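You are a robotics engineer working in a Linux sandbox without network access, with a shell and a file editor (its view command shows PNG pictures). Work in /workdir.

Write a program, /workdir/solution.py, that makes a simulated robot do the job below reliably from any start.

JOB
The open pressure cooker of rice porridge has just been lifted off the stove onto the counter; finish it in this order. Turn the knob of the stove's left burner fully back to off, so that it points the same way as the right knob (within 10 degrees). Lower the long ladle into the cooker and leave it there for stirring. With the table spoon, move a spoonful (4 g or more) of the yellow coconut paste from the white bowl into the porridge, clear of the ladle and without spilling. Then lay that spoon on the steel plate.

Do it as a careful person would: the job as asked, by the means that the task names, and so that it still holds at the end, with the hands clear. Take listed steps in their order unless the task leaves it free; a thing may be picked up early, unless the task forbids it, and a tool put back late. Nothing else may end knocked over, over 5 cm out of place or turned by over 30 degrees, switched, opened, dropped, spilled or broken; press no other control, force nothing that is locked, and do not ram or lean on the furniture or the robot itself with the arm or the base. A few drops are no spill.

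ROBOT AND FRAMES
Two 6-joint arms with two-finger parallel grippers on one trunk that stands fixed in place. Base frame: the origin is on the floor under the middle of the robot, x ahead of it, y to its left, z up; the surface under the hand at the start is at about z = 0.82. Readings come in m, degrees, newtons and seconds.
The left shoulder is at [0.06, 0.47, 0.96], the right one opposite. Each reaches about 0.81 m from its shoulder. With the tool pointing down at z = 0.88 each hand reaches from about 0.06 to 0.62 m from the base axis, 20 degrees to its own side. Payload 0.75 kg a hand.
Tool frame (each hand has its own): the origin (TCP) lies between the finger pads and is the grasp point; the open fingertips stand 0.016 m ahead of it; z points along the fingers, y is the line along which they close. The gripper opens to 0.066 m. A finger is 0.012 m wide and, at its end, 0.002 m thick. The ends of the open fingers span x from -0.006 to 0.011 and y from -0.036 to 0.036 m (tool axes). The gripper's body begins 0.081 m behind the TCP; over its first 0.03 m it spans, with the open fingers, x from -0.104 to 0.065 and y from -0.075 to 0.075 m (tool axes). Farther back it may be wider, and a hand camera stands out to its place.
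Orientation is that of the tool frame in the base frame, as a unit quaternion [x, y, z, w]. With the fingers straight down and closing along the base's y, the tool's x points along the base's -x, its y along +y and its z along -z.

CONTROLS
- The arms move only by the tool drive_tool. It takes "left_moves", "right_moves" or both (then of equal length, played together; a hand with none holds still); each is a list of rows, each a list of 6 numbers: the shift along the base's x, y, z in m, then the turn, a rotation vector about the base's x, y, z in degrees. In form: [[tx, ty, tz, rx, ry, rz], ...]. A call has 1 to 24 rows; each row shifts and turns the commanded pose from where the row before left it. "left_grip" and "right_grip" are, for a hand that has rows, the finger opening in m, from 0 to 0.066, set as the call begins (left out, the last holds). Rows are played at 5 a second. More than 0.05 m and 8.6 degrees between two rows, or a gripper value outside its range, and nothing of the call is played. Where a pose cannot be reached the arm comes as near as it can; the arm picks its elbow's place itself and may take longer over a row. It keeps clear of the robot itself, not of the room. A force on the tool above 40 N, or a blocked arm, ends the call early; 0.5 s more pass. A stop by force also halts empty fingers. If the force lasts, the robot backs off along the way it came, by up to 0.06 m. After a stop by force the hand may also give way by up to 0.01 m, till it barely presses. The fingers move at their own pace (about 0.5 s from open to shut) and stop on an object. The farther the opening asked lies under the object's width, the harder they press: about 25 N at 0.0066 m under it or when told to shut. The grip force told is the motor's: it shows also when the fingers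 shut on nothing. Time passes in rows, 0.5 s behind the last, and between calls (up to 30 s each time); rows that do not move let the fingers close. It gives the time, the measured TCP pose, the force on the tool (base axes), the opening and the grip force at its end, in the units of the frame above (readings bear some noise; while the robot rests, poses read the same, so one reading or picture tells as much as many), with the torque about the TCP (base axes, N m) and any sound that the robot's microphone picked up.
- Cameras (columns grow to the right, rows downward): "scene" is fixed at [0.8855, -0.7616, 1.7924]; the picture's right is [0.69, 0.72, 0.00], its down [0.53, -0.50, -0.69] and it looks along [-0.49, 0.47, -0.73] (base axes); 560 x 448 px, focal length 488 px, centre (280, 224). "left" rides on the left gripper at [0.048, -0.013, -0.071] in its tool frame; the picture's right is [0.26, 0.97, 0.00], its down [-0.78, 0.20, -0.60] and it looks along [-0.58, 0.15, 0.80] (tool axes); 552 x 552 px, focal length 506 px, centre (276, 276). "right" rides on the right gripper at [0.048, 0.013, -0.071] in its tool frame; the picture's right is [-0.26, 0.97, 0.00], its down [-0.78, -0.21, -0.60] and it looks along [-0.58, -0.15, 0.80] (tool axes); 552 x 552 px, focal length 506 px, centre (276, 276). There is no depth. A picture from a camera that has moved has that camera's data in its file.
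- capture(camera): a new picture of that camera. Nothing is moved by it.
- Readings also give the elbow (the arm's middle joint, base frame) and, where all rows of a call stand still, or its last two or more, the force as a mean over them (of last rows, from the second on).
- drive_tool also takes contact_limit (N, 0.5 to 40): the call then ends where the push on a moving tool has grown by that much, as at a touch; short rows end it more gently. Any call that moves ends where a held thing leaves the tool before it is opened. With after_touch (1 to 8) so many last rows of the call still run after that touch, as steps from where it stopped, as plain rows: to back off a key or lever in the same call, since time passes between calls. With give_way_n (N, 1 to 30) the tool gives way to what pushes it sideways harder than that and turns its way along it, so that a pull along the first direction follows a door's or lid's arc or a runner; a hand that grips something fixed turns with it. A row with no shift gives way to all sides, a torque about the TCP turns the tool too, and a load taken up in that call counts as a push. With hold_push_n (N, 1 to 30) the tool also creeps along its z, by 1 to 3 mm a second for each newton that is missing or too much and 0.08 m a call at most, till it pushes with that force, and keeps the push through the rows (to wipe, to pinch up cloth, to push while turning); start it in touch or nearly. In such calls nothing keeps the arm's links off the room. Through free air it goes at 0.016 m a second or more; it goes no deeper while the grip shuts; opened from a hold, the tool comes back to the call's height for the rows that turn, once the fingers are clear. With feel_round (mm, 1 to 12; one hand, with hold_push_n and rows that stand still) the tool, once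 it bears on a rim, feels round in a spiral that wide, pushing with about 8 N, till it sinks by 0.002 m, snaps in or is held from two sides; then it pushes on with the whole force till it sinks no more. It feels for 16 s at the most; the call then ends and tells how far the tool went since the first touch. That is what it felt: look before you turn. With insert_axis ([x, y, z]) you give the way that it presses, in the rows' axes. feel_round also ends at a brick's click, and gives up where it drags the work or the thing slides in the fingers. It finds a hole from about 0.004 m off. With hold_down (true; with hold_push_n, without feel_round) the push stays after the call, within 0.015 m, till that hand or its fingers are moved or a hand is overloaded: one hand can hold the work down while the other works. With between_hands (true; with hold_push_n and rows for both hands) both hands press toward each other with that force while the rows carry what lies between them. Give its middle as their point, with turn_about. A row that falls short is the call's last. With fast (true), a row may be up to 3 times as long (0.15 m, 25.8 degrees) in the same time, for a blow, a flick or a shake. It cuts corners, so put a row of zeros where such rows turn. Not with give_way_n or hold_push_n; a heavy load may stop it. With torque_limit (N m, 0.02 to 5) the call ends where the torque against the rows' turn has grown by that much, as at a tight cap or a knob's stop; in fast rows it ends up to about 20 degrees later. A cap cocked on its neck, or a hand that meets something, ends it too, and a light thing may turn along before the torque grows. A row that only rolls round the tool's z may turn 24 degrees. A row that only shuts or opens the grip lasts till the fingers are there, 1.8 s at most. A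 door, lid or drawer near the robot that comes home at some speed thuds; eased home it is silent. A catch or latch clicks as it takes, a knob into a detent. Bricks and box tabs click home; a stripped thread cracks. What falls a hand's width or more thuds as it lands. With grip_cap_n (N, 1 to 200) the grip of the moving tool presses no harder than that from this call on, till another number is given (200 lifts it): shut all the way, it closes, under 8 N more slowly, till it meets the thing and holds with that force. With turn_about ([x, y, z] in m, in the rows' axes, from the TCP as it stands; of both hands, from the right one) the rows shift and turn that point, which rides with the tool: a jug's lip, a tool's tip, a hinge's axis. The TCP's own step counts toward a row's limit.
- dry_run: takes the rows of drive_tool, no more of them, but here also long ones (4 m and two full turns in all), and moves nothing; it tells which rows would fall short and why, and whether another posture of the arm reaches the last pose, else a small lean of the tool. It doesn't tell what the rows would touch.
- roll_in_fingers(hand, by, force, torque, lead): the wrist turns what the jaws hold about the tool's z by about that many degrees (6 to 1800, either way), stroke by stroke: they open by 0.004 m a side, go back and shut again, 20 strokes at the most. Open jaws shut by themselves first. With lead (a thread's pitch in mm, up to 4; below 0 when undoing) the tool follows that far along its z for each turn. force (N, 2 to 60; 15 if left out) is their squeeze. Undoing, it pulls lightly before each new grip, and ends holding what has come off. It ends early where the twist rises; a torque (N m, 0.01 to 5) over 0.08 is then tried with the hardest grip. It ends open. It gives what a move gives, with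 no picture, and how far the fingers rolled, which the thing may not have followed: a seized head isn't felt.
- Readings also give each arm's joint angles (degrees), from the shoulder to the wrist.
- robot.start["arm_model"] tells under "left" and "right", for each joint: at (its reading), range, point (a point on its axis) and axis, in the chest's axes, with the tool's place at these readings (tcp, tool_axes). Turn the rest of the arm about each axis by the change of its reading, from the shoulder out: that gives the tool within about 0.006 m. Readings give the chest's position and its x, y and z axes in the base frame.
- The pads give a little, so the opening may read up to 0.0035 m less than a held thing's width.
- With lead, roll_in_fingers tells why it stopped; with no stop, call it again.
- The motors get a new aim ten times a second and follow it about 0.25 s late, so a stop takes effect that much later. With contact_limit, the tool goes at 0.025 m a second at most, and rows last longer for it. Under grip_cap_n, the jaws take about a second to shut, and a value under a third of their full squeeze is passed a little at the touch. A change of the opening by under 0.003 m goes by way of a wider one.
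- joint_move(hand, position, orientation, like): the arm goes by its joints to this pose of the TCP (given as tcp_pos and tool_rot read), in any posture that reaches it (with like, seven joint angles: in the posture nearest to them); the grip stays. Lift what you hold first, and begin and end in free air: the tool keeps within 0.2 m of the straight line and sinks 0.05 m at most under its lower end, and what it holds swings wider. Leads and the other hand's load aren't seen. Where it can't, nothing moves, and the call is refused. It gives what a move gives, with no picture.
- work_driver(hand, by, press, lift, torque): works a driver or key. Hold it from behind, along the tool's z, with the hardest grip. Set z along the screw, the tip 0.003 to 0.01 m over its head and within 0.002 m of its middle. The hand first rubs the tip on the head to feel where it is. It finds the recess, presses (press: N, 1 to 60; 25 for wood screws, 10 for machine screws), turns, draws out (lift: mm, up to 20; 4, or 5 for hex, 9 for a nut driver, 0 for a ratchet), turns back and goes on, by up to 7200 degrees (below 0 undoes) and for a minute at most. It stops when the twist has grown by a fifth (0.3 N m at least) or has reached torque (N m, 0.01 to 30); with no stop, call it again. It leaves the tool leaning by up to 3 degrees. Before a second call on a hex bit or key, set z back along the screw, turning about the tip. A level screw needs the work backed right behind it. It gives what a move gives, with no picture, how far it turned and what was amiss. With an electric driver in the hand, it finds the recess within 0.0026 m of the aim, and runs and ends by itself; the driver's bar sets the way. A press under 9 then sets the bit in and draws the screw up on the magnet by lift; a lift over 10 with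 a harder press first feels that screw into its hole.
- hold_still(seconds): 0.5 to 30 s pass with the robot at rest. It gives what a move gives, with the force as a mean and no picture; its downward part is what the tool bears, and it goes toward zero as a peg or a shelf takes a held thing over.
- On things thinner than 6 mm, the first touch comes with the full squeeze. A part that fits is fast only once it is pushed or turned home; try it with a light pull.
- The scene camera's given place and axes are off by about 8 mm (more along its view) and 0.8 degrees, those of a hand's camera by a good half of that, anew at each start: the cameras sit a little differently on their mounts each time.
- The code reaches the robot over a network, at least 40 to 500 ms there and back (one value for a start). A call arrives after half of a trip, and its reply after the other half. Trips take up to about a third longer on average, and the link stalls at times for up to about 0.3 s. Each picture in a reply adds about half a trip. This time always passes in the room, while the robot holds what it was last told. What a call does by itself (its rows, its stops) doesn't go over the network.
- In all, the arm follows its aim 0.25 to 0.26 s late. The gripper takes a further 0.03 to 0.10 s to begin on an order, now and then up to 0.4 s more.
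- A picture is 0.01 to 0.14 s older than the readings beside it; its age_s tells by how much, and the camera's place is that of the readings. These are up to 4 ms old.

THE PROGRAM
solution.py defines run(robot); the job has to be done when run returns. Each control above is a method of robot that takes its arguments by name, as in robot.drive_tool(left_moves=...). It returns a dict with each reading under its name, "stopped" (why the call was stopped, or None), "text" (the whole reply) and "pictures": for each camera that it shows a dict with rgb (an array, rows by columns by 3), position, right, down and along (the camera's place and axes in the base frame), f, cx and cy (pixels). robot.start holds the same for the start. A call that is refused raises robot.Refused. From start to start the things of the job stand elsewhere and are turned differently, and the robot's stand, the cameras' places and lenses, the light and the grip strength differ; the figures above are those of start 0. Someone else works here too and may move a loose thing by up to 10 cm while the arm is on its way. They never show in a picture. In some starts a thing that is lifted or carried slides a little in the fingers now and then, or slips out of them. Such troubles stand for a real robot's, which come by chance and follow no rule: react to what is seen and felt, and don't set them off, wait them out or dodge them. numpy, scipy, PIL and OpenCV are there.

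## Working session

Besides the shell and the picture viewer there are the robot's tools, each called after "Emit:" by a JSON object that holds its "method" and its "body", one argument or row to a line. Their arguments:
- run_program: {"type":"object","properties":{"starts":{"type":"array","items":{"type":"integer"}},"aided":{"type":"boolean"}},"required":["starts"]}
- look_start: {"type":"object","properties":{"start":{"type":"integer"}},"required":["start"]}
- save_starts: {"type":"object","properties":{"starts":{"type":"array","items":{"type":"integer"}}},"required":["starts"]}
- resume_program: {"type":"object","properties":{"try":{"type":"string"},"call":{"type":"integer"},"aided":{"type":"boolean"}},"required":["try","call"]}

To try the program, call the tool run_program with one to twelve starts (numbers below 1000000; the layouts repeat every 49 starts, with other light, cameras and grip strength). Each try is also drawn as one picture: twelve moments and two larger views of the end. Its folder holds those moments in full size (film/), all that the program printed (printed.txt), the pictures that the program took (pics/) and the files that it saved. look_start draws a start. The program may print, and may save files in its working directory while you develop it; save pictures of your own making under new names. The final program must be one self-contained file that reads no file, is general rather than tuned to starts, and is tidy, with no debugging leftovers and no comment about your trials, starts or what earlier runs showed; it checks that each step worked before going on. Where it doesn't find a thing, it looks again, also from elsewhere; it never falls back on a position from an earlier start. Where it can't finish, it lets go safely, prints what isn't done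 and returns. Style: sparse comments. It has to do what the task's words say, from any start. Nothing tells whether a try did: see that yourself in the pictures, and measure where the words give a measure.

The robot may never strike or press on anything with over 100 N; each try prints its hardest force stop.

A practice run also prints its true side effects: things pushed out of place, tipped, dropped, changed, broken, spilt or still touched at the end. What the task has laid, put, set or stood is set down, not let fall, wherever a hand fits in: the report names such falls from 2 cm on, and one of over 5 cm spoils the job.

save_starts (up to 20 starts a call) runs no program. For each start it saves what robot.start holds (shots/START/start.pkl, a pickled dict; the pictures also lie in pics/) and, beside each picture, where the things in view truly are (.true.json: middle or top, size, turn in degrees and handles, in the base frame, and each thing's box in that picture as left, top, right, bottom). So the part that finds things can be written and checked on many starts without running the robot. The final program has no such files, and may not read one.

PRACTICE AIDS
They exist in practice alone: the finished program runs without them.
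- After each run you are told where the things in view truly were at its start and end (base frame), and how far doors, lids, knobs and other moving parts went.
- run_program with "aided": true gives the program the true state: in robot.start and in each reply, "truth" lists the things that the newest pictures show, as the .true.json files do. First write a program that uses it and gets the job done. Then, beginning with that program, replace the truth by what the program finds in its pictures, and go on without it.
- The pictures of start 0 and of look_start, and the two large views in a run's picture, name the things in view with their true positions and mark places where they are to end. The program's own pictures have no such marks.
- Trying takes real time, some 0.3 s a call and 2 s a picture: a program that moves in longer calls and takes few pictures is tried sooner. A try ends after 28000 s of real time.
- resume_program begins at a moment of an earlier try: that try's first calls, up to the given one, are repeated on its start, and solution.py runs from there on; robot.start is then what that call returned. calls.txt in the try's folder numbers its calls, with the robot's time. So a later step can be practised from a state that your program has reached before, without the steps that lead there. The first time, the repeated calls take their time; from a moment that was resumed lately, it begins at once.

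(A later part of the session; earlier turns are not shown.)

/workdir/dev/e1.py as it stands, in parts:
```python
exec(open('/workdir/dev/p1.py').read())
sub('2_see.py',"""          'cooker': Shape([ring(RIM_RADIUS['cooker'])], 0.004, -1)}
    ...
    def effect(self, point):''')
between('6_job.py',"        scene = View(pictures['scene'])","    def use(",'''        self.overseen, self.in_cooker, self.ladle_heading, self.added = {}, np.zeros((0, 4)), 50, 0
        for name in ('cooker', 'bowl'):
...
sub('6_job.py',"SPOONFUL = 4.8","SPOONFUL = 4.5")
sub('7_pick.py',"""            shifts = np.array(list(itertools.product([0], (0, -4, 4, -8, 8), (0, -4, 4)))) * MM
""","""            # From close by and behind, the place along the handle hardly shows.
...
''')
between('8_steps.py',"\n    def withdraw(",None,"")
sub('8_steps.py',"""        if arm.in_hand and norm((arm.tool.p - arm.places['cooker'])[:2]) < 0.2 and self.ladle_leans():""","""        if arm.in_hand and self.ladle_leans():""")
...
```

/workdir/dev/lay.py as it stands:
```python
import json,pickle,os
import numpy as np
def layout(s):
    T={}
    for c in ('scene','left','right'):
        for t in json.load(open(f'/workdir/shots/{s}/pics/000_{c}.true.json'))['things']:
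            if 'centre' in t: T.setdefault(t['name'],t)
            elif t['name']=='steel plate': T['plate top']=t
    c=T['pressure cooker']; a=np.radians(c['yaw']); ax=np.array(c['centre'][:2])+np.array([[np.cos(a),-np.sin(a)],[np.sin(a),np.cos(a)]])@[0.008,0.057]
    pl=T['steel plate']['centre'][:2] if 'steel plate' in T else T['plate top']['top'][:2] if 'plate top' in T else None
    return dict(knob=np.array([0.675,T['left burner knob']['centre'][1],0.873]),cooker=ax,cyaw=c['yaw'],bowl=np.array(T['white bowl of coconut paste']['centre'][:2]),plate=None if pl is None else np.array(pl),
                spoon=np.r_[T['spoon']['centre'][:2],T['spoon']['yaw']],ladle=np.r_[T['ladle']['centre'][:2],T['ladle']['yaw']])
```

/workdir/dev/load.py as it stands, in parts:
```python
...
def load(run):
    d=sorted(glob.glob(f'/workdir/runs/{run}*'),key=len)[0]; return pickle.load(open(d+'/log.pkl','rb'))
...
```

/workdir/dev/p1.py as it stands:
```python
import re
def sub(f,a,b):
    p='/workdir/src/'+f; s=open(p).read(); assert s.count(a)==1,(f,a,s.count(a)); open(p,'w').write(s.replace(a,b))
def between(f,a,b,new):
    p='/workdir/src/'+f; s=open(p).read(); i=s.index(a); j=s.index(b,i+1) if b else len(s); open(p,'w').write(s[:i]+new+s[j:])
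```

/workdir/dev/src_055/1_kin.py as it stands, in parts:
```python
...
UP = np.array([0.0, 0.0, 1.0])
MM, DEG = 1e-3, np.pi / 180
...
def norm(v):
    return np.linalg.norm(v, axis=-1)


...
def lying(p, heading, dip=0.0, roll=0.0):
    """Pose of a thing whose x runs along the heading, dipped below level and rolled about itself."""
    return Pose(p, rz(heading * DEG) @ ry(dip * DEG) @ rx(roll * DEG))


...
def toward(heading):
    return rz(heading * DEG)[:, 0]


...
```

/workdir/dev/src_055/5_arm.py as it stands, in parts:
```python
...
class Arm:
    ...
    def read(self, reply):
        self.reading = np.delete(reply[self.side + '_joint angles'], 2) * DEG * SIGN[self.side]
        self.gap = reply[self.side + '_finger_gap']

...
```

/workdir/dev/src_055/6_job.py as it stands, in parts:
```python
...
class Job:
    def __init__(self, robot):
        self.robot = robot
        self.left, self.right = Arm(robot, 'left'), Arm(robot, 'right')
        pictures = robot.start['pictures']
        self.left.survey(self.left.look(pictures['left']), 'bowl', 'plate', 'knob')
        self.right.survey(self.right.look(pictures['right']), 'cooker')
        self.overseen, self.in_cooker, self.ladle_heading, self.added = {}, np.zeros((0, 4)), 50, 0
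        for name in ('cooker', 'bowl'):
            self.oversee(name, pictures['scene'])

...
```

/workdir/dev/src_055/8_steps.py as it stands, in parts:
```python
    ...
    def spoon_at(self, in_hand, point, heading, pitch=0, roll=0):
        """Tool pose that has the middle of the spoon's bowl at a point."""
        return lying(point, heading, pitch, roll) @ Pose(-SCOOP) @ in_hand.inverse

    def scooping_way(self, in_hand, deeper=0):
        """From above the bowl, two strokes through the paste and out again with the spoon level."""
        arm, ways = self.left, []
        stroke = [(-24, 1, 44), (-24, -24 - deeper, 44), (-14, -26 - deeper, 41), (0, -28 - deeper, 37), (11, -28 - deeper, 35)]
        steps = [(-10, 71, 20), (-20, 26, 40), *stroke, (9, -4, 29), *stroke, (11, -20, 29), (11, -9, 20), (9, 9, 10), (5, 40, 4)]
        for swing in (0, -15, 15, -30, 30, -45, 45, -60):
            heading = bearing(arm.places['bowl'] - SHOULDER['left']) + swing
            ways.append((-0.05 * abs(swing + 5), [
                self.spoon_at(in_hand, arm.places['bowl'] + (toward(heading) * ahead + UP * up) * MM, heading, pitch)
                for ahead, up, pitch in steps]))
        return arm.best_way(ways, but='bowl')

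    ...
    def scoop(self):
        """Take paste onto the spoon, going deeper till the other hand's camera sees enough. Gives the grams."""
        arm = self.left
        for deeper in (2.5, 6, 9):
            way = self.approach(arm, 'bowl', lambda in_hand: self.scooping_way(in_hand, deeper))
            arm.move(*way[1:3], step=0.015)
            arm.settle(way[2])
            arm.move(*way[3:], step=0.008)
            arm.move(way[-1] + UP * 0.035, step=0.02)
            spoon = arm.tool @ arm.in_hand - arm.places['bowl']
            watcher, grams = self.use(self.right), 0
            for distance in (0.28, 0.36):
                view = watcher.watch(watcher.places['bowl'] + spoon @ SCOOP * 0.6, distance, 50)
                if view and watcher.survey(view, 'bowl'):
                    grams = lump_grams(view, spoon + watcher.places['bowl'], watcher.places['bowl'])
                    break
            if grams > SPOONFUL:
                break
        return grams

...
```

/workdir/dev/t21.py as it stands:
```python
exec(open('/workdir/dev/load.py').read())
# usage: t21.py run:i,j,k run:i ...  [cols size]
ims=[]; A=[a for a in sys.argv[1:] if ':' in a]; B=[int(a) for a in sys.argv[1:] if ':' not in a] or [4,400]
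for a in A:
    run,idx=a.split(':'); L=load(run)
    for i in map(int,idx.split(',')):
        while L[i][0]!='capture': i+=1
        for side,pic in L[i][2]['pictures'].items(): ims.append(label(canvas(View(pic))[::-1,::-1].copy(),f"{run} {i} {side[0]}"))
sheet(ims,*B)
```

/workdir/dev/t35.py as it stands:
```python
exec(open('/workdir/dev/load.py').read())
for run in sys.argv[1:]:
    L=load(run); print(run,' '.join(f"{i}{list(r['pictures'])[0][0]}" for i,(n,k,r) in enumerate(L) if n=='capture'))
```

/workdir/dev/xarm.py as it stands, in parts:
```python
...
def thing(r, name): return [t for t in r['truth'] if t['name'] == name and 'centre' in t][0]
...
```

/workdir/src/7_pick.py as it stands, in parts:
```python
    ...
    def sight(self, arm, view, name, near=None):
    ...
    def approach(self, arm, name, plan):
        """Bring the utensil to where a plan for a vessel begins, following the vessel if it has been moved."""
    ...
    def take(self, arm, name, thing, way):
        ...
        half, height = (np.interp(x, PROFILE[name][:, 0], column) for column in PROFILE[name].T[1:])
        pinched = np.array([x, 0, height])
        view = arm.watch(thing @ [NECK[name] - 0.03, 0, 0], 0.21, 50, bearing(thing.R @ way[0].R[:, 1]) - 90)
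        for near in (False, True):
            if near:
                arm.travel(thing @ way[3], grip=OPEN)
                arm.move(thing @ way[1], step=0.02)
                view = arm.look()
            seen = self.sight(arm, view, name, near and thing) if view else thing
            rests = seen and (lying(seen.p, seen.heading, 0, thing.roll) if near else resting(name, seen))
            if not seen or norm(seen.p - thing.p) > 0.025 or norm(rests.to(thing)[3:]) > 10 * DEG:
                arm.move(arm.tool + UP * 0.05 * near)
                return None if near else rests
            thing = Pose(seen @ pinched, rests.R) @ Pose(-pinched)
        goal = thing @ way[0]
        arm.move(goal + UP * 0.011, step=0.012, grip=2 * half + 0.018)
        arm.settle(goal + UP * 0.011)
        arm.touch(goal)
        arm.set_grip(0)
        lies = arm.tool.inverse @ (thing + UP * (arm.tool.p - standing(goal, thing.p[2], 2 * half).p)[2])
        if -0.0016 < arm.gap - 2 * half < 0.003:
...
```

View /workdir/dev/m0.png

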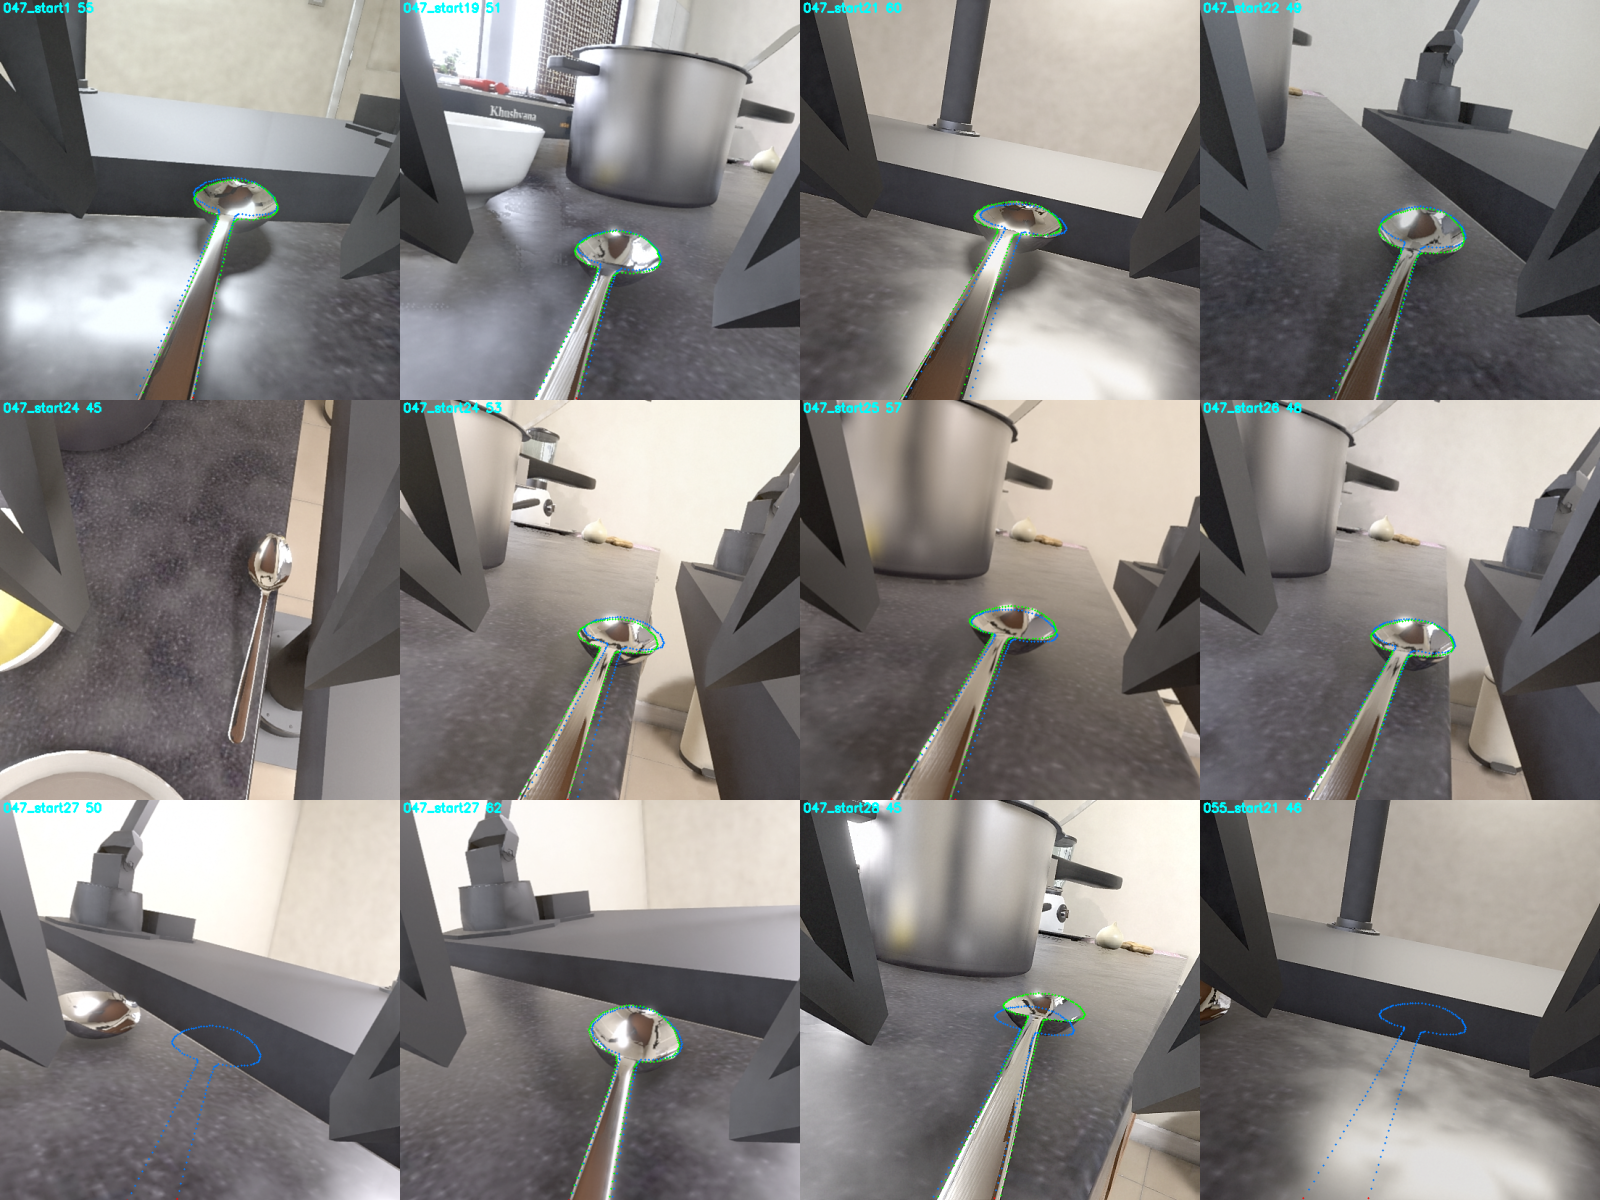

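```bash
cd /workdir/dev; cat > e2.py <<'EOF'
exec(open('/workdir/dev/p1.py').read())
sub('7_pick.py',"""            seen = self.sight(arm, view, name, near and thing) if view else thing
""","""            seen = self.sight(arm, view, name, near and thing) if view else thing
            if near and not seen:
                # Found twice at one place from above, it has not been moved: the glare hides it from here.
                seen, self.lost_at = norm(thing.p - self.lost_at) < 0.012 and thing, thing.p
""")
sub('6_job.py',"""        self.overseen, self.in_cooker, self.ladle_heading, self.added = {}, np.zeros((0, 4)), 50, 0
""","""        self.overseen, self.lost_at = {}, np.zeros(3)
        self.in_cooker, self.ladle_heading, self.added = np.zeros((0, 4)), 50, 0
""")
EOF
python3 e2.py; python3 t44.py spoon 055_start21:49,51 055_start21:54,56,58 055_start21:63,65; python3 t22.py 055_start32 055_start24 055_start30 055_start33 055_start23 055_start31; cp m0.png m1.png;  python3 t44.py spoon 055_start21:49,51 055_start21:56,58 055_start21:63,65 >/dev/null
```

```text
055_start21 49 err in thing [-5.7 -6.4  6.5] 0.3 roll 15 sup 0.93 sd [0.6 1.3 1.8]
055_start21 54 err in thing [-7.1 -5.2  2.9] -0.4 roll 10 sup 0.86 sd [0.5 0.6 1.3]
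055_start21 56 err in thing [-6.5 -5.  -1.4] -1.6 roll 3 sup 0.83 sd [1.2 2.4 5.2]
055_start21 63 err in thing [-7.1 -5.1 -1.7] -1.5 roll 3 sup 0.86 sd [1.1 2.4 5. ]
055_start21 65 err in thing [ -6.6 -11.5   2.6] -3.4 roll -4 sup 0.57 sd [4.  0.3 4. ]
```

View /workdir/dev/m1.png

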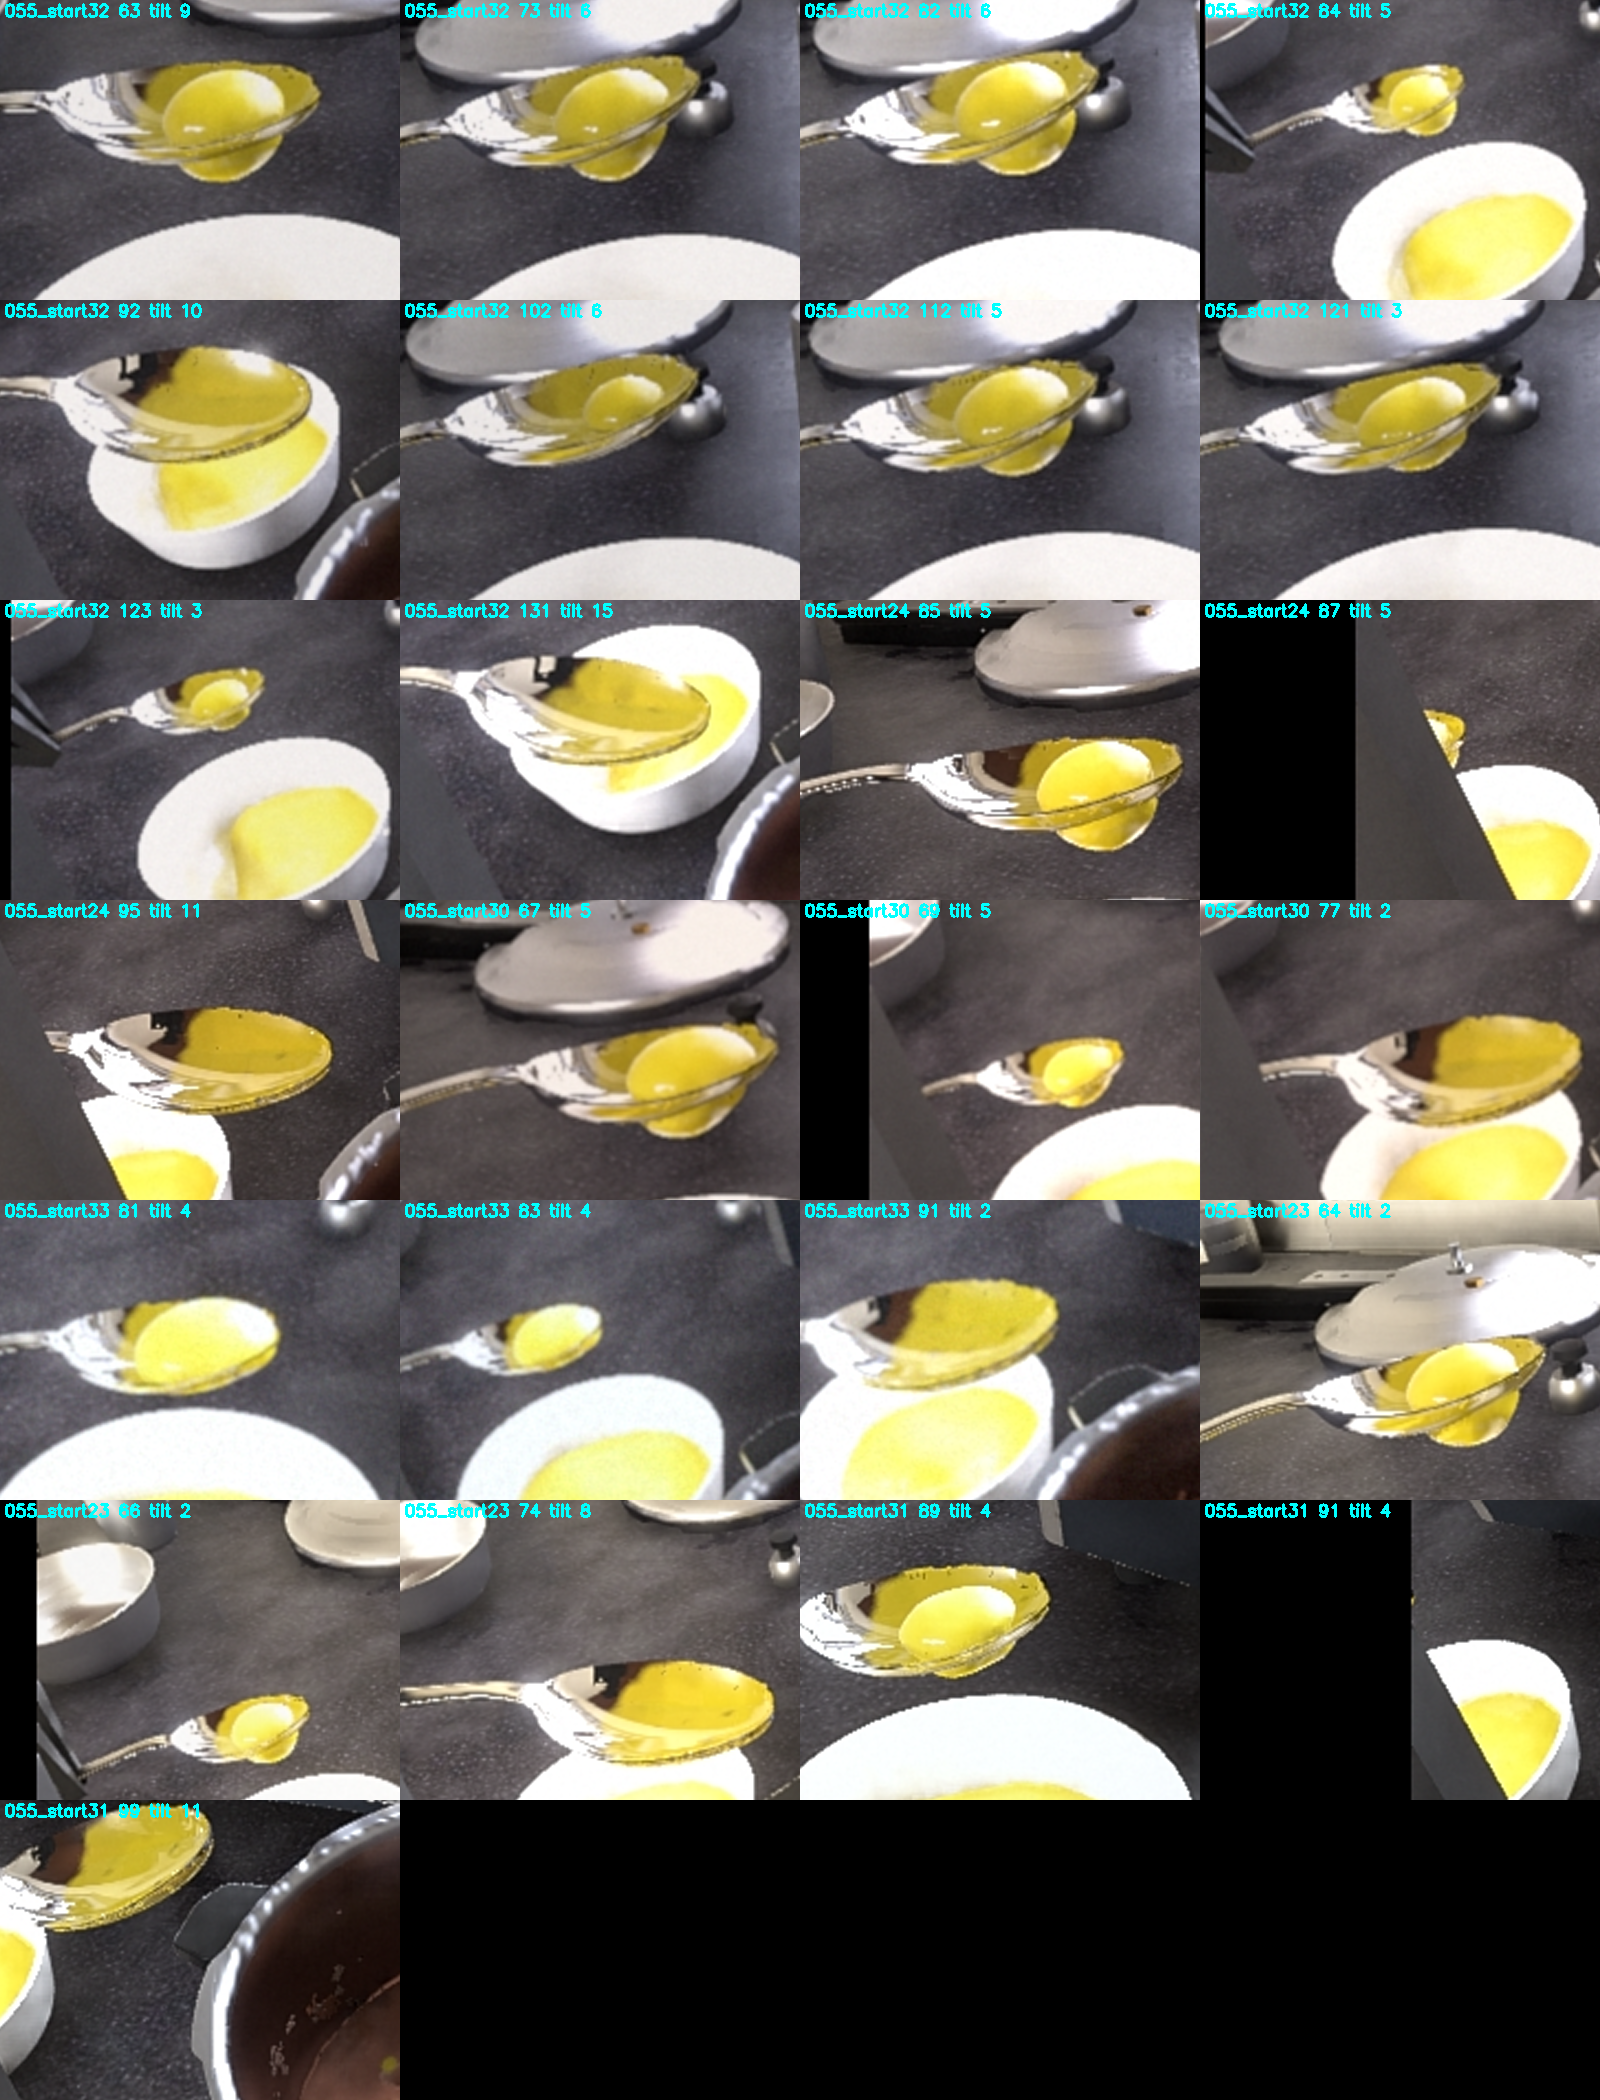

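```bash
cd /workdir/dev; cat > e2.py <<'EOF'
exec(open('/workdir/dev/p1.py').read())
sub('8_steps.py',"def scooping_way(self, in_hand, deeper=0):","def scooping_way(self, in_hand, deeper=0, aside=0):")
sub('8_steps.py',"""            ways.append((-0.05 * abs(swing + 5), [
                self.spoon_at(in_hand, arm.places['bowl'] + (toward(heading) * ahead + UP * up) * MM, heading, pitch)
                for ahead, up, pitch in steps]))""","""            bowl = lying(arm.places['bowl'], heading)
            ways.append((-0.05 * abs(swing + 5), [self.spoon_at(in_hand, bowl @ np.multiply([ahead, aside, up], MM), heading, pitch)
                                                  for ahead, up, pitch in steps]))""")
sub('8_steps.py',"""        for deeper in (2.5, 6, 9):
            way = self.approach(arm, 'bowl', lambda in_hand: self.scooping_way(in_hand, deeper))""","""        for deeper, aside in ((2.5, 0), (5, 8), (7, -8)):
            way = self.approach(arm, 'bowl', lambda in_hand: self.scooping_way(in_hand, deeper, aside))""")
EOF
python3 e2.py; python3 t18.py 21 0 | cut -c1-150; ./mk.sh x6
```

```text
21 ok 117 ['out [-28.  28.]', 'rel ladle', 'rel spoon'] 2.2
0 ok 133 ['rel ladle', 'out [ 9. 29.]', 'rel spoon', 'rel spoon'] 2.4
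```

Emit:
{"method": "run_program", "body": {
  "starts": [21,34,35,36,37,38,39,18,5,6],
  "aided": true
}}

```text
start 21: the program ran to its end; ended at 142 s after 89 calls; force stops 0; side effects: none; picture: runs/056_start21/film.png
truly, at the start (base frame, m): left burner knob middle [0.666, 0.02, 0.873], turned to 90.0 degrees (shut 0.0, open 180.0); ladle middle [0.298, -0.397, 0.825], turned -89.0 degrees; pressure cooker middle [0.432, -0.177, 0.89], turned 0.0 degrees; spoon middle [0.295, 0.177, 0.829], turned -180.0 degrees; white bowl of coconut paste middle [0.495, 0.125, 0.85], turned 83.0 degrees; steel plate top [0.35, 0.379, 0.821], turned 53.0 degrees; steel plate middle [0.35, 0.379, 0.83], turned 53.0 degrees
truly, at the end (base frame, m): left burner knob middle [0.666, 0.02, 0.873], turned to -0.0 degrees (shut 0.0, open 180.0); ladle middle [0.406, -0.163, 0.927], turned -130.0 degrees; pressure cooker middle [0.432, -0.177, 0.89], turned 0.0 degrees; spoon middle [0.35, 0.383, 0.838], turned -71.0 degrees; white bowl of coconut paste middle [0.496, 0.124, 0.85], turned 83.0 degrees; steel plate top [0.35, 0.379, 0.821], turned 53.0 degrees; steel plate middle [0.35, 0.379, 0.83], turned 53.0 degrees; steel bowl middle [0.585, 0.51, 0.845], turned -90.0 degrees
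truly, parts that move: left burner knob turns from 0 (shut) to 180 (open) degrees: 90 at the start, -0 to 90 on the way, -0 at the end; lighter button slides from 0 (shut) to 14 (open) mm: -0 at the start, -0 to -0 on the way, -0 at the end; right burner knob turns from 0 (shut) to 180 (open) degrees: 0 at the start, 0 to 0 on the way, 0 at the end
 hold ladle #28 [ -4  -4  -9  -1 242]
 MOVED spoon #45 [ 27. -50.   0.]
 spoon #46 None
 hold spoon #58 [ 3  9 -6  0 70]
 g 5.1 #67
 tip r 61 off ladle 63 z 32
 fl 536 #77
 fl 571 #87
[8, 33, 77, 87]

start 34: the program ran to its end; ended at 122 s after 81 calls; force stops 0; side effects: none; picture: runs/056_start34/film.png
truly, at the start (base frame, m): left burner knob middle [0.666, 0.02, 0.873], turned to 90.0 degrees (shut 0.0, open 180.0); ladle middle [0.267, -0.421, 0.825], turned -91.0 degrees; pressure cooker middle [0.432, -0.177, 0.89], turned 0.0 degrees; spoon middle [0.244, 0.097, 0.829], turned -91.0 degrees; white bowl of coconut paste middle [0.488, 0.105, 0.85], turned 173.0 degrees; steel plate top [0.331, 0.378, 0.821], turned -116.0 degrees; steel plate middle [0.331, 0.378, 0.83], turned -116.0 degrees
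truly, at the end (base frame, m): left burner knob middle [0.666, 0.02, 0.873], turned to -0.0 degrees (shut 0.0, open 180.0); ladle middle [0.403, -0.164, 0.928], turned -131.0 degrees; pressure cooker middle [0.432, -0.177, 0.89], turned 0.0 degrees; spoon middle [0.332, 0.38, 0.837], turned -69.0 degrees; white bowl of coconut paste middle [0.491, 0.102, 0.85], turned 173.0 degrees; steel plate top [0.331, 0.378, 0.821], turned -116.0 degrees; steel plate middle [0.331, 0.378, 0.83], turned -116.0 degrees; steel bowl middle [0.585, 0.51, 0.845], turned -90.0 degrees
truly, parts that move: left burner knob turns from 0 (shut) to 180 (open) degrees: 90 at the start, -0 to 90 on the way, -0 at the end; lighter button slides from 0 (shut) to 14 (open) mm: -0 at the start, -0 to -0 on the way, -0 at the end; right burner knob turns from 0 (shut) to 180 (open) degrees: 0 at the start, 0 to 0 on the way, 0 at the end
 g 5.1 #59
 tip r 56 off ladle 57 z 34
 fl 411 #69
 fl 542 #79
[8, 33, 69, 79]

start 35: the program ran to its end; ended at 135 s after 84 calls; force stops 0; side effects: none; picture: runs/056_start35/film.png
truly, at the start (base frame, m): left burner knob middle [0.666, 0.02, 0.873], turned to 90.0 degrees (shut 0.0, open 180.0); ladle middle [0.26, -0.168, 0.825], turned 87.0 degrees; pressure cooker middle [0.432, -0.177, 0.89], turned 0.0 degrees; spoon middle [0.297, 0.085, 0.829], turned -20.0 degrees; white bowl of coconut paste middle [0.487, 0.112, 0.85], turned 90.0 degrees; steel plate top [0.346, 0.433, 0.821], turned 124.0 degrees
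truly, at the end (base frame, m): left burner knob middle [0.666, 0.02, 0.873], turned to -0.0 degrees (shut 0.0, open 180.0); ladle middle [0.399, -0.164, 0.93], turned -133.0 degrees; pressure cooker middle [0.432, -0.177, 0.89], turned 0.0 degrees; spoon middle [0.346, 0.434, 0.837], turned -70.0 degrees; white bowl of coconut paste middle [0.49, 0.109, 0.85], turned 90.0 degrees; steel plate top [0.346, 0.433, 0.821], turned 124.0 degrees; steel plate middle [0.346, 0.433, 0.83], turned 124.0 degrees; steel bowl middle [0.585, 0.51, 0.845], turned -90.0 degrees
truly, parts that move: left burner knob turns from 0 (shut) to 180 (open) degrees: 90 at the start, -0 to 90 on the way, -0 at the end; lighter button slides from 0 (shut) to 14 (open) mm: -0 at the start, -0 to -0 on the way, -0 at the end; right burner knob turns from 0 (shut) to 180 (open) degrees: 0 at the start, 0 to 0 on the way, 0 at the end; left store cupboard door turns from 0 (shut) to 108 (open) degrees: 0 at the start, 0 to 0 on the way, 0 at the end; right pot cupboard door turns from 0 (shut) to 108 (open) degrees: 0 at the start, 0 to 0 on the way, 0 at the end
 g 6.0 #62
 tip r 56 off ladle 55 z 37
 fl 288 #72
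 fl 621 #82
[8, 34, 72, 82]

start 36: the program ran to its end; ended at 165 s after 84 calls; force stops 0; side effects: none; picture: runs/056_start36/film.png
truly, at the start (base frame, m): left burner knob middle [0.666, 0.02, 0.873], turned to 90.0 degrees (shut 0.0, open 180.0); ladle middle [0.256, -0.26, 0.825], turned 91.0 degrees; pressure cooker middle [0.432, -0.177, 0.89], turned 0.0 degrees; spoon middle [0.297, 0.161, 0.829], turned -165.0 degrees; white bowl of coconut paste middle [0.484, 0.109, 0.85], turned -169.0 degrees; steel plate top [0.371, 0.408, 0.821], turned 164.0 degrees; steel plate middle [0.371, 0.408, 0.83], turned 164.0 degrees
truly, at the end (base frame, m): left burner knob middle [0.666, 0.02, 0.873], turned to -0.0 degrees (shut 0.0, open 180.0); ladle middle [0.402, -0.161, 0.927], turned -131.0 degrees; pressure cooker middle [0.432, -0.177, 0.89], turned 0.0 degrees; spoon middle [0.368, 0.416, 0.839], turned -70.0 degrees; white bowl of coconut paste middle [0.486, 0.107, 0.85], turned -168.0 degrees; steel plate top [0.371, 0.408, 0.821], turned 164.0 degrees; steel plate middle [0.371, 0.408, 0.83], turned 164.0 degrees; steel bowl middle [0.585, 0.51, 0.845], turned -90.0 degrees
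truly, parts that move: left burner knob turns from 0 (shut) to 180 (open) degrees: 90 at the start, -0 to 90 on the way, -0 at the end; lighter button slides from 0 (shut) to 14 (open) mm: -0 at the start, -0 to -0 on the way, -0 at the end; right burner knob turns from 0 (shut) to 180 (open) degrees: 0 at the start, 0 to 0 on the way, 0 at the end
 hold spoon #53 [-9 -1 -3  0 73]
 g 8.0 #62
 tip r 59 off ladle 57 z 34
 fl 421 #72
 fl 508 #82
[8, 35, 72, 82]

start 37: the program ran to its end; ended at 138 s after 87 calls; force stops 1, the hardest at 40 N; side effects: none; picture: runs/056_start37/film.png
truly, at the start (base frame, m): left burner knob middle [0.666, 0.02, 0.873], turned to 90.0 degrees (shut 0.0, open 180.0); ladle middle [0.298, -0.397, 0.825], turned -89.0 degrees; pressure cooker middle [0.432, -0.177, 0.89], turned 0.0 degrees; spoon middle [0.32, 0.11, 0.829], turned -60.0 degrees; white bowl of coconut paste middle [0.499, 0.114, 0.85], turned -66.0 degrees; steel plate top [0.385, 0.339, 0.821], turned 92.0 degrees; steel plate middle [0.385, 0.339, 0.83], turned 92.0 degrees
truly, at the end (base frame, m): left burner knob middle [0.666, 0.02, 0.873], turned to -0.0 degrees (shut 0.0, open 180.0); ladle middle [0.401, -0.158, 0.927], turned -133.0 degrees; pressure cooker middle [0.432, -0.177, 0.89], turned 0.0 degrees; spoon middle [0.384, 0.34, 0.837], turned -69.0 degrees; white bowl of coconut paste middle [0.502, 0.111, 0.85], turned -66.0 degrees; steel plate top [0.385, 0.339, 0.821], turned 92.0 degrees; steel plate middle [0.385, 0.339, 0.83], turned 92.0 degrees; steel bowl middle [0.585, 0.51, 0.845], turned -90.0 degrees
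truly, parts that move: left burner knob turns from 0 (shut) to 180 (open) degrees: 90 at the start, -0 to 90 on the way, -0 at the end; lighter button slides from 0 (shut) to 14 (open) mm: -0 at the start, -0 to -0 on the way, -0 at the end; right burner knob turns from 0 (shut) to 180 (open) degrees: 0 at the start, 0 to 0 on the way, 0 at the end
 g 13.4 #65
 tip r 56 off ladle 52 z 33
 fl 459 #75
 fl 573 #85
[12, 37, 75, 85]

start 38: the program ran to its end; ended at 135 s after 81 calls; force stops 0; side effects: none; picture: runs/056_start38/film.png
truly, at the start (base frame, m): left burner knob middle [0.666, 0.02, 0.873], turned to 90.0 degrees (shut 0.0, open 180.0); ladle middle [0.298, -0.397, 0.825], turned -89.0 degrees; pressure cooker middle [0.432, -0.177, 0.89], turned 0.0 degrees; spoon middle [0.264, 0.076, 0.829], turned 83.0 degrees; white bowl of coconut paste middle [0.475, 0.119, 0.85], turned 100.0 degrees; steel plate top [0.385, 0.323, 0.821], turned -179.0 degrees; steel plate middle [0.385, 0.323, 0.83], turned -179.0 degrees
truly, at the end (base frame, m): left burner knob middle [0.666, 0.02, 0.873], turned to -0.0 degrees (shut 0.0, open 180.0); ladle middle [0.409, -0.168, 0.928], turned -127.0 degrees; pressure cooker middle [0.432, -0.177, 0.89], turned 0.0 degrees; spoon middle [0.385, 0.324, 0.837], turned -70.0 degrees; white bowl of coconut paste middle [0.477, 0.117, 0.85], turned 100.0 degrees; steel plate top [0.385, 0.323, 0.821], turned -179.0 degrees; steel plate middle [0.385, 0.323, 0.83], turned -179.0 degrees; steel bowl middle [0.585, 0.51, 0.845], turned -90.0 degrees
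truly, parts that move: left burner knob turns from 0 (shut) to 180 (open) degrees: 90 at the start, -0 to 90 on the way, -0 at the end; lighter button slides from 0 (shut) to 14 (open) mm: -0 at the start, -0 to -0 on the way, -0 at the end; right burner knob turns from 0 (shut) to 180 (open) degrees: 0 at the start, 0 to 0 on the way, 0 at the end
 g 6.0 #59
 tip r 55 off ladle 58 z 35
 fl 589 #69
 fl 445 #79
[8, 33, 69, 79]

start 39: the program ran to its end; ended at 154 s after 101 calls; force stops 0; side effects: none; picture: runs/056_start39/film.png
truly, at the start (base frame, m): left burner knob middle [0.666, -0.03, 0.873], turned to 90.0 degrees (shut 0.0, open 180.0); ladle middle [0.298, -0.447, 0.825], turned -89.0 degrees; pressure cooker middle [0.492, -0.289, 0.89], turned -5.0 degrees; spoon middle [0.296, 0.077, 0.829], turned 112.0 degrees; white bowl of coconut paste middle [0.472, 0.042, 0.85], turned -56.0 degrees; steel plate top [0.309, 0.315, 0.821], turned 84.0 degrees; steel plate middle [0.309, 0.315, 0.83], turned 84.0 degrees; steel bowl middle [0.585, 0.46, 0.845], turned -90.0 degrees; steel bowl middle [0.58, 0.605, 0.845], turned -90.0 degrees
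truly, at the end (base frame, m): left burner knob middle [0.666, -0.03, 0.873], turned to 0.4 degrees (shut 0.0, open 180.0); ladle middle [0.468, -0.28, 0.93], turned -130.0 degrees; pressure cooker middle [0.492, -0.289, 0.89], turned -5.0 degrees; spoon middle [0.308, 0.317, 0.837], turned -70.0 degrees; white bowl of coconut paste middle [0.474, 0.04, 0.85], turned -56.0 degrees; steel plate top [0.309, 0.315, 0.821], turned 84.0 degrees; steel plate middle [0.309, 0.315, 0.83], turned 84.0 degrees; steel bowl middle [0.585, 0.46, 0.845], turned -90.0 degrees; right burner knob middle [0.666, -0.341, 0.873], turned to 0.0 degrees (shut 0.0, open 180.0)
truly, parts that move: left burner knob turns from 0 (shut) to 180 (open) degrees: 90 at the start, 0.4 to 90 on the way, 0.4 at the end; lighter button slides from 0 (shut) to 14 (open) mm: -0 at the start, -0 to -0 on the way, -0 at the end; right burner knob turns from 0 (shut) to 180 (open) degrees: 0 at the start, 0 to 0 on the way, 0 at the end; right pot cupboard door turns from 0 (shut) to 108 (open) degrees: 0 at the start, 0 to 0 on the way, 0 at the end
 hold spoon #69 [ 3 -5  1  0 76]
 g 13.4 #79
 tip r 57 off ladle 59 z 38
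 fl 783 #89
 fl 762 #99
[10, 37, 89, 99]

start 18: the program ran to its end; ended at 125 s after 81 calls; force stops 0; side effects: none; picture: runs/056_start18/film.png
truly, at the start (base frame, m): left burner knob middle [0.666, 0.02, 0.873], turned to 90.0 degrees (shut 0.0, open 180.0); ladle middle [0.298, -0.397, 0.825], turned -89.0 degrees; pressure cooker middle [0.432, -0.177, 0.89], turned 0.0 degrees; spoon middle [0.257, 0.097, 0.829], turned -89.0 degrees; white bowl of coconut paste middle [0.47, 0.13, 0.85], turned -90.0 degrees; steel plate top [0.364, 0.369, 0.821], turned 27.0 degrees; steel plate middle [0.364, 0.369, 0.83], turned 27.0 degrees
truly, at the end (base frame, m): left burner knob middle [0.666, 0.02, 0.873], turned to -0.0 degrees (shut 0.0, open 180.0); ladle middle [0.405, -0.157, 0.924], turned -132.0 degrees; pressure cooker middle [0.432, -0.177, 0.89], turned 0.0 degrees; spoon middle [0.362, 0.376, 0.839], turned -69.0 degrees; white bowl of coconut paste middle [0.473, 0.128, 0.85], turned -90.0 degrees; steel plate top [0.364, 0.369, 0.821], turned 27.0 degrees; steel plate middle [0.364, 0.369, 0.83], turned 27.0 degrees; steel bowl middle [0.585, 0.51, 0.845], turned -90.0 degrees
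truly, parts that move: left burner knob turns from 0 (shut) to 180 (open) degrees: 90 at the start, -0 to 90 on the way, -0 at the end; lighter button slides from 0 (shut) to 14 (open) mm: -0 at the start, -0 to -0 on the way, -0 at the end; right burner knob turns from 0 (shut) to 180 (open) degrees: 0 at the start, 0 to 0 on the way, 0 at the end
 hold ladle #23 [ -7   9  -5   0 242]
 g 6.0 #59
 tip r 59 off ladle 58 z 38
 hold spoon #67 [-8  2 -2  4 70]
 fl 331 #69
 fl 526 #79
[8, 33, 69, 79]

start 5: the program ran to its end; ended at 135 s after 94 calls; force stops 1, the hardest at 40 N; side effects: none; picture: runs/056_start5/film.png
truly, at the start (base frame, m): left burner knob middle [0.666, 0.02, 0.873], turned to 90.0 degrees (shut 0.0, open 180.0); ladle middle [0.298, -0.397, 0.825], turned -89.0 degrees; pressure cooker middle [0.432, -0.177, 0.89], turned 0.0 degrees; spoon middle [0.269, 0.115, 0.829], turned -86.0 degrees; white bowl of coconut paste middle [0.47, 0.13, 0.85], turned -90.0 degrees; steel plate top [0.357, 0.365, 0.821], turned 96.0 degrees; steel plate middle [0.357, 0.365, 0.83], turned 96.0 degrees
truly, at the end (base frame, m): left burner knob middle [0.666, 0.02, 0.873], turned to 4.4 degrees (shut 0.0, open 180.0); ladle middle [0.4, -0.161, 0.928], turned -132.0 degrees; pressure cooker middle [0.432, -0.177, 0.89], turned 0.0 degrees; spoon middle [0.357, 0.367, 0.838], turned -70.0 degrees; white bowl of coconut paste middle [0.471, 0.129, 0.85], turned -90.0 degrees; steel plate top [0.357, 0.365, 0.821], turned 96.0 degrees; steel plate middle [0.357, 0.365, 0.83], turned 96.0 degrees; steel bowl middle [0.585, 0.51, 0.845], turned -90.0 degrees
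truly, parts that move: left burner knob turns from 0 (shut) to 180 (open) degrees: 90 at the start, 4.4 to 90 on the way, 4.4 at the end; lighter button slides from 0 (shut) to 14 (open) mm: -0 at the start, -0 to -0 on the way, -0 at the end; right burner knob turns from 0 (shut) to 180 (open) degrees: 0 at the start, 0 to 0 on the way, 0 at the end
 ladle #17 None
 g 5.1 #72
 tip r 60 off ladle 57 z 35
 fl 222 #82
 fl 396 #92
[9, 43, 82, 92]

start 6: the program ran to its end; ended at 154 s after 91 calls; force stops 0; side effects: none; picture: runs/056_start6/film.png
truly, at the start (base frame, m): left burner knob middle [0.666, 0.02, 0.873], turned to 90.0 degrees (shut 0.0, open 180.0); ladle middle [0.298, -0.397, 0.825], turned -89.0 degrees; pressure cooker middle [0.432, -0.177, 0.89], turned 0.0 degrees; spoon middle [0.253, 0.091, 0.829], turned -83.0 degrees; white bowl of coconut paste middle [0.451, 0.116, 0.85], turned 11.0 degrees; steel plate top [0.329, 0.343, 0.821], turned 6.0 degrees; steel plate middle [0.329, 0.343, 0.83], turned 6.0 degrees
truly, at the end (base frame, m): left burner knob middle [0.666, 0.02, 0.873], turned to -0.0 degrees (shut 0.0, open 180.0); ladle middle [0.402, -0.162, 0.928], turned -131.0 degrees; pressure cooker middle [0.432, -0.177, 0.89], turned 0.0 degrees; spoon middle [0.327, 0.344, 0.837], turned -70.0 degrees; white bowl of coconut paste middle [0.456, 0.112, 0.85], turned 10.0 degrees; steel plate top [0.329, 0.343, 0.821], turned 6.0 degrees; steel plate middle [0.329, 0.343, 0.83], turned 6.0 degrees; steel bowl middle [0.585, 0.51, 0.845], turned -90.0 degrees
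truly, parts that move: left burner knob turns from 0 (shut) to 180 (open) degrees: 90 at the start, -0 to 90 on the way, -0 at the end; lighter button slides from 0 (shut) to 14 (open) mm: -0 at the start, -0 to -0 on the way, -0 at the end; right burner knob turns from 0 (shut) to 180 (open) degrees: 0 at the start, 0 to 0 on the way, 0 at the end; right pot cupboard door turns from 0 (shut) to 108 (open) degrees: 0 at the start, 0 to 0 on the way, 0 at the end
 g 4.3 #60
 MOVED white bowl of coconut paste #66 [ 5. -4.  0.]
 g 15.0 #69
 tip r 56 off ladle 55 z 33
 fl 328 #79
 fl 424 #89
[8, 33, 79, 89]
```

```bash
cd /workdir/dev; cat > t53.py <<'EOF'
exec(open('/workdir/dev/load.py').read())
import os
for g in sys.argv[1:]:
  for d in sorted(glob.glob(f'/workdir/runs/{g}*')):
    if not os.path.exists(d+'/log.pkl'): continue
    L=pickle.load(open(d+'/log.pkl','rb')); T={}; held={'left':None,'right':None}; gap={'left':1,'right':1}; grip={}
    for i,(n,k,r) in enumerate(L):
        for side,name in (('left','spoon'),('right','ladle')):
            if side+'_finger_gap' not in r: continue
            g_=r[side+'_finger_gap']
            if side+'_grip' in k: grip[side]=k[side+'_grip']
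            if g_<.0008 and .004<gap[side]<.03 and side+'_grip' not in k and grip.get(side)==0:
                after=[(j,t) for j in range(i,min(i+12,len(L))) for t in L[j][2].get('truth',[]) if t['name']==name and 'centre' in t]
                j,t=after[min(3,len(after)-1)] if after else (None,{})
                print(os.path.basename(d),i,name,'tcp',np.round(r[side+'_tcp_pos'],2).tolist(),'->',j,t.get('centre'),'yaw',t.get('yaw'),'tilt',t.get('tilt'))
            gap[side]=g_
EOF
python3 t53.py 03 04 05
```

```text
030_start14 26 ladle tcp [0.3, -0.39, 0.9] -> 29 [0.298, -0.406, 0.825] yaw -89.0 tilt 10
030_start18 26 ladle tcp [0.36, -0.32, 1.04] -> 29 [0.296, -0.455, 0.837] yaw -70.0 tilt 177
039_start13 83 spoon tcp [0.29, 0.02, 0.9] -> 86 [0.285, 0.01, 0.829] yaw -95.0 tilt 0
039_start3 54 spoon tcp [0.27, 0.07, 0.89] -> 57 [0.265, 0.081, 0.829] yaw 105.0 tilt 17
039_start8 24 ladle tcp [0.3, -0.39, 0.89] -> 27 [0.294, -0.398, 0.825] yaw -89.0 tilt 10
043_start66 10 spoon tcp [0.63, -0.02, 0.9] -> 13 [0.312, 0.061, 0.829] yaw 22.0 tilt 0
046_start17 12 spoon tcp [0.62, -0.02, 0.9] -> 15 [0.312, 0.061, 0.829] yaw 22.0 tilt 0
047_start23 23 ladle tcp [0.36, -0.26, 1.05] -> 26 [0.311, -0.386, 0.825] yaw -92.0 tilt 10
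047_start25 22 ladle tcp [0.3, -0.39, 0.89] -> 25 [0.297, -0.399, 0.825] yaw -89.0 tilt 10
055_start24 23 ladle tcp [0.26, -0.37, 0.89] -> 26 [0.25, -0.383, 0.825] yaw -90.0 tilt 10
055_start31 62 spoon tcp [0.3, 0.12, 0.9] -> 65 [0.298, 0.128, 0.829] yaw -87.0 tilt 14
055_start33 52 spoon tcp [0.4, 0.19, 0.96] -> 55 [0.323, 0.169, 0.829] yaw -47.0 tilt 0
```

```bash
cd /workdir/dev; python3 t35.py 030_start18; python3 - <<'EOF'
exec(open('/workdir/dev/load.py').read())
L=load('030_start18'); print('snap' in L[30][2]); print([t for t in L[29][2]['truth'] if t['name']=='ladle'])
EOF
python3 t21.py 030_start18:27,30,33,36,39,42 3 500; cat x5.py | head -20
```

```text
030_start18 2l 4l 7l 10l 13r 15r 17r 20r 25r 28l 31r 33r 35r 37r 39r 41r 43r 45r 47r 49r 52r 54r 56r 58r 60r 62r 64r 66r 69r 71r 73r 75r 77r 79r 82r 84r 86r 88r 90r 92r 94r 96r 99r 101r 103r 105r 107r 109r 112r 114r 116r 118r 120r 122r 124r 126r 129r 131r 133r 135r 137r 139r 141r 143r 146r 148r 150r 152r 154r 156r 159r 161r 163r 165r 167r 169r 171r 173r
False
[{'name': 'ladle', 'centre': [0.296, -0.455, 0.837], 'size': [0.318, 0.068, 0.05], 'yaw': -70.0, 'tilt': 177, 'foot_top_z': [0.804, 0.87]}]
def body(robot):
    job = Job(robot); L, R = job.left, job.right
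    L.mind(R)
    L.survey(L.watch(L.places['bowl'], 0.25, 55), 'bowl', 'knob')
    L.survey(L.watch(L.places['cooker'], 0.33, 45), 'cooker')
    thing = job.find(L, 'spoon')
    hold, out = job.best_grasp(L, thing, job.spoon_grasps())
    print(job.take(L, 'spoon', thing, hold, out), L.gap)
    def rep(s):
        e = L.tool @ L.in_hand; t = TRUE['spoon']; print(s, len(LOG) - 1, np.array(t['centre']) * 1e3 - e @ [0, 0, 0.009] * 1e3, t['yaw'] - round(e.heading), t['tilt'], round(-np.degrees(np.arcsin(e.R[2, 0]))), (np.array(TRUE['white bowl of coconut paste']['centre']) * 1e3))
        LOG[-1][2]['in_hand'] = (L.in_hand.p, L.in_hand.R); LOG[-1][2]['state'] = L.state.copy(); LOG[-1][2]['tag'] = s
    h = -42; u = rz(h * DEG)[:, 0]
    def at(s, z, p, y=0): return job.spoon_at(np.r_[(L.places['bowl'] + rz(h * DEG) @ [s, y, 0] * MM)[:2], z * MM + 0.8], h, p)
    long = [(-24, 80, 45), (-24, 55, 45), (-14, 52, 40), (0, 50, 33), (16, 49, 26)]
    up = [(17, 57, 21), (16, 69, 14), (12, 87, 5), (5, 110, 0)]
    variants = [long + up, long + [(12, 75, 25), (-20, 80, 40)] + long + up, [(-24, 80, 45), (-24, 52, 45), (-14, 48, 40), (0, 46, 32), (18, 46, 25)] + up,
                [(-8, 80, 40), (-8, 52, 38), (0, 49, 33), (16, 49, 26), (16, 49, 26), (16, 49, 26)] + up]
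    for k, v in enumerate(variants):
        L.travel(at(-10, 150, 20)); L.survey(L.look(), 'bowl')
        if not k: R.mind(L); R.watch(L.places['bowl'] + UP * 0.03, 0.22, 30, 55); L.mind(R)
```

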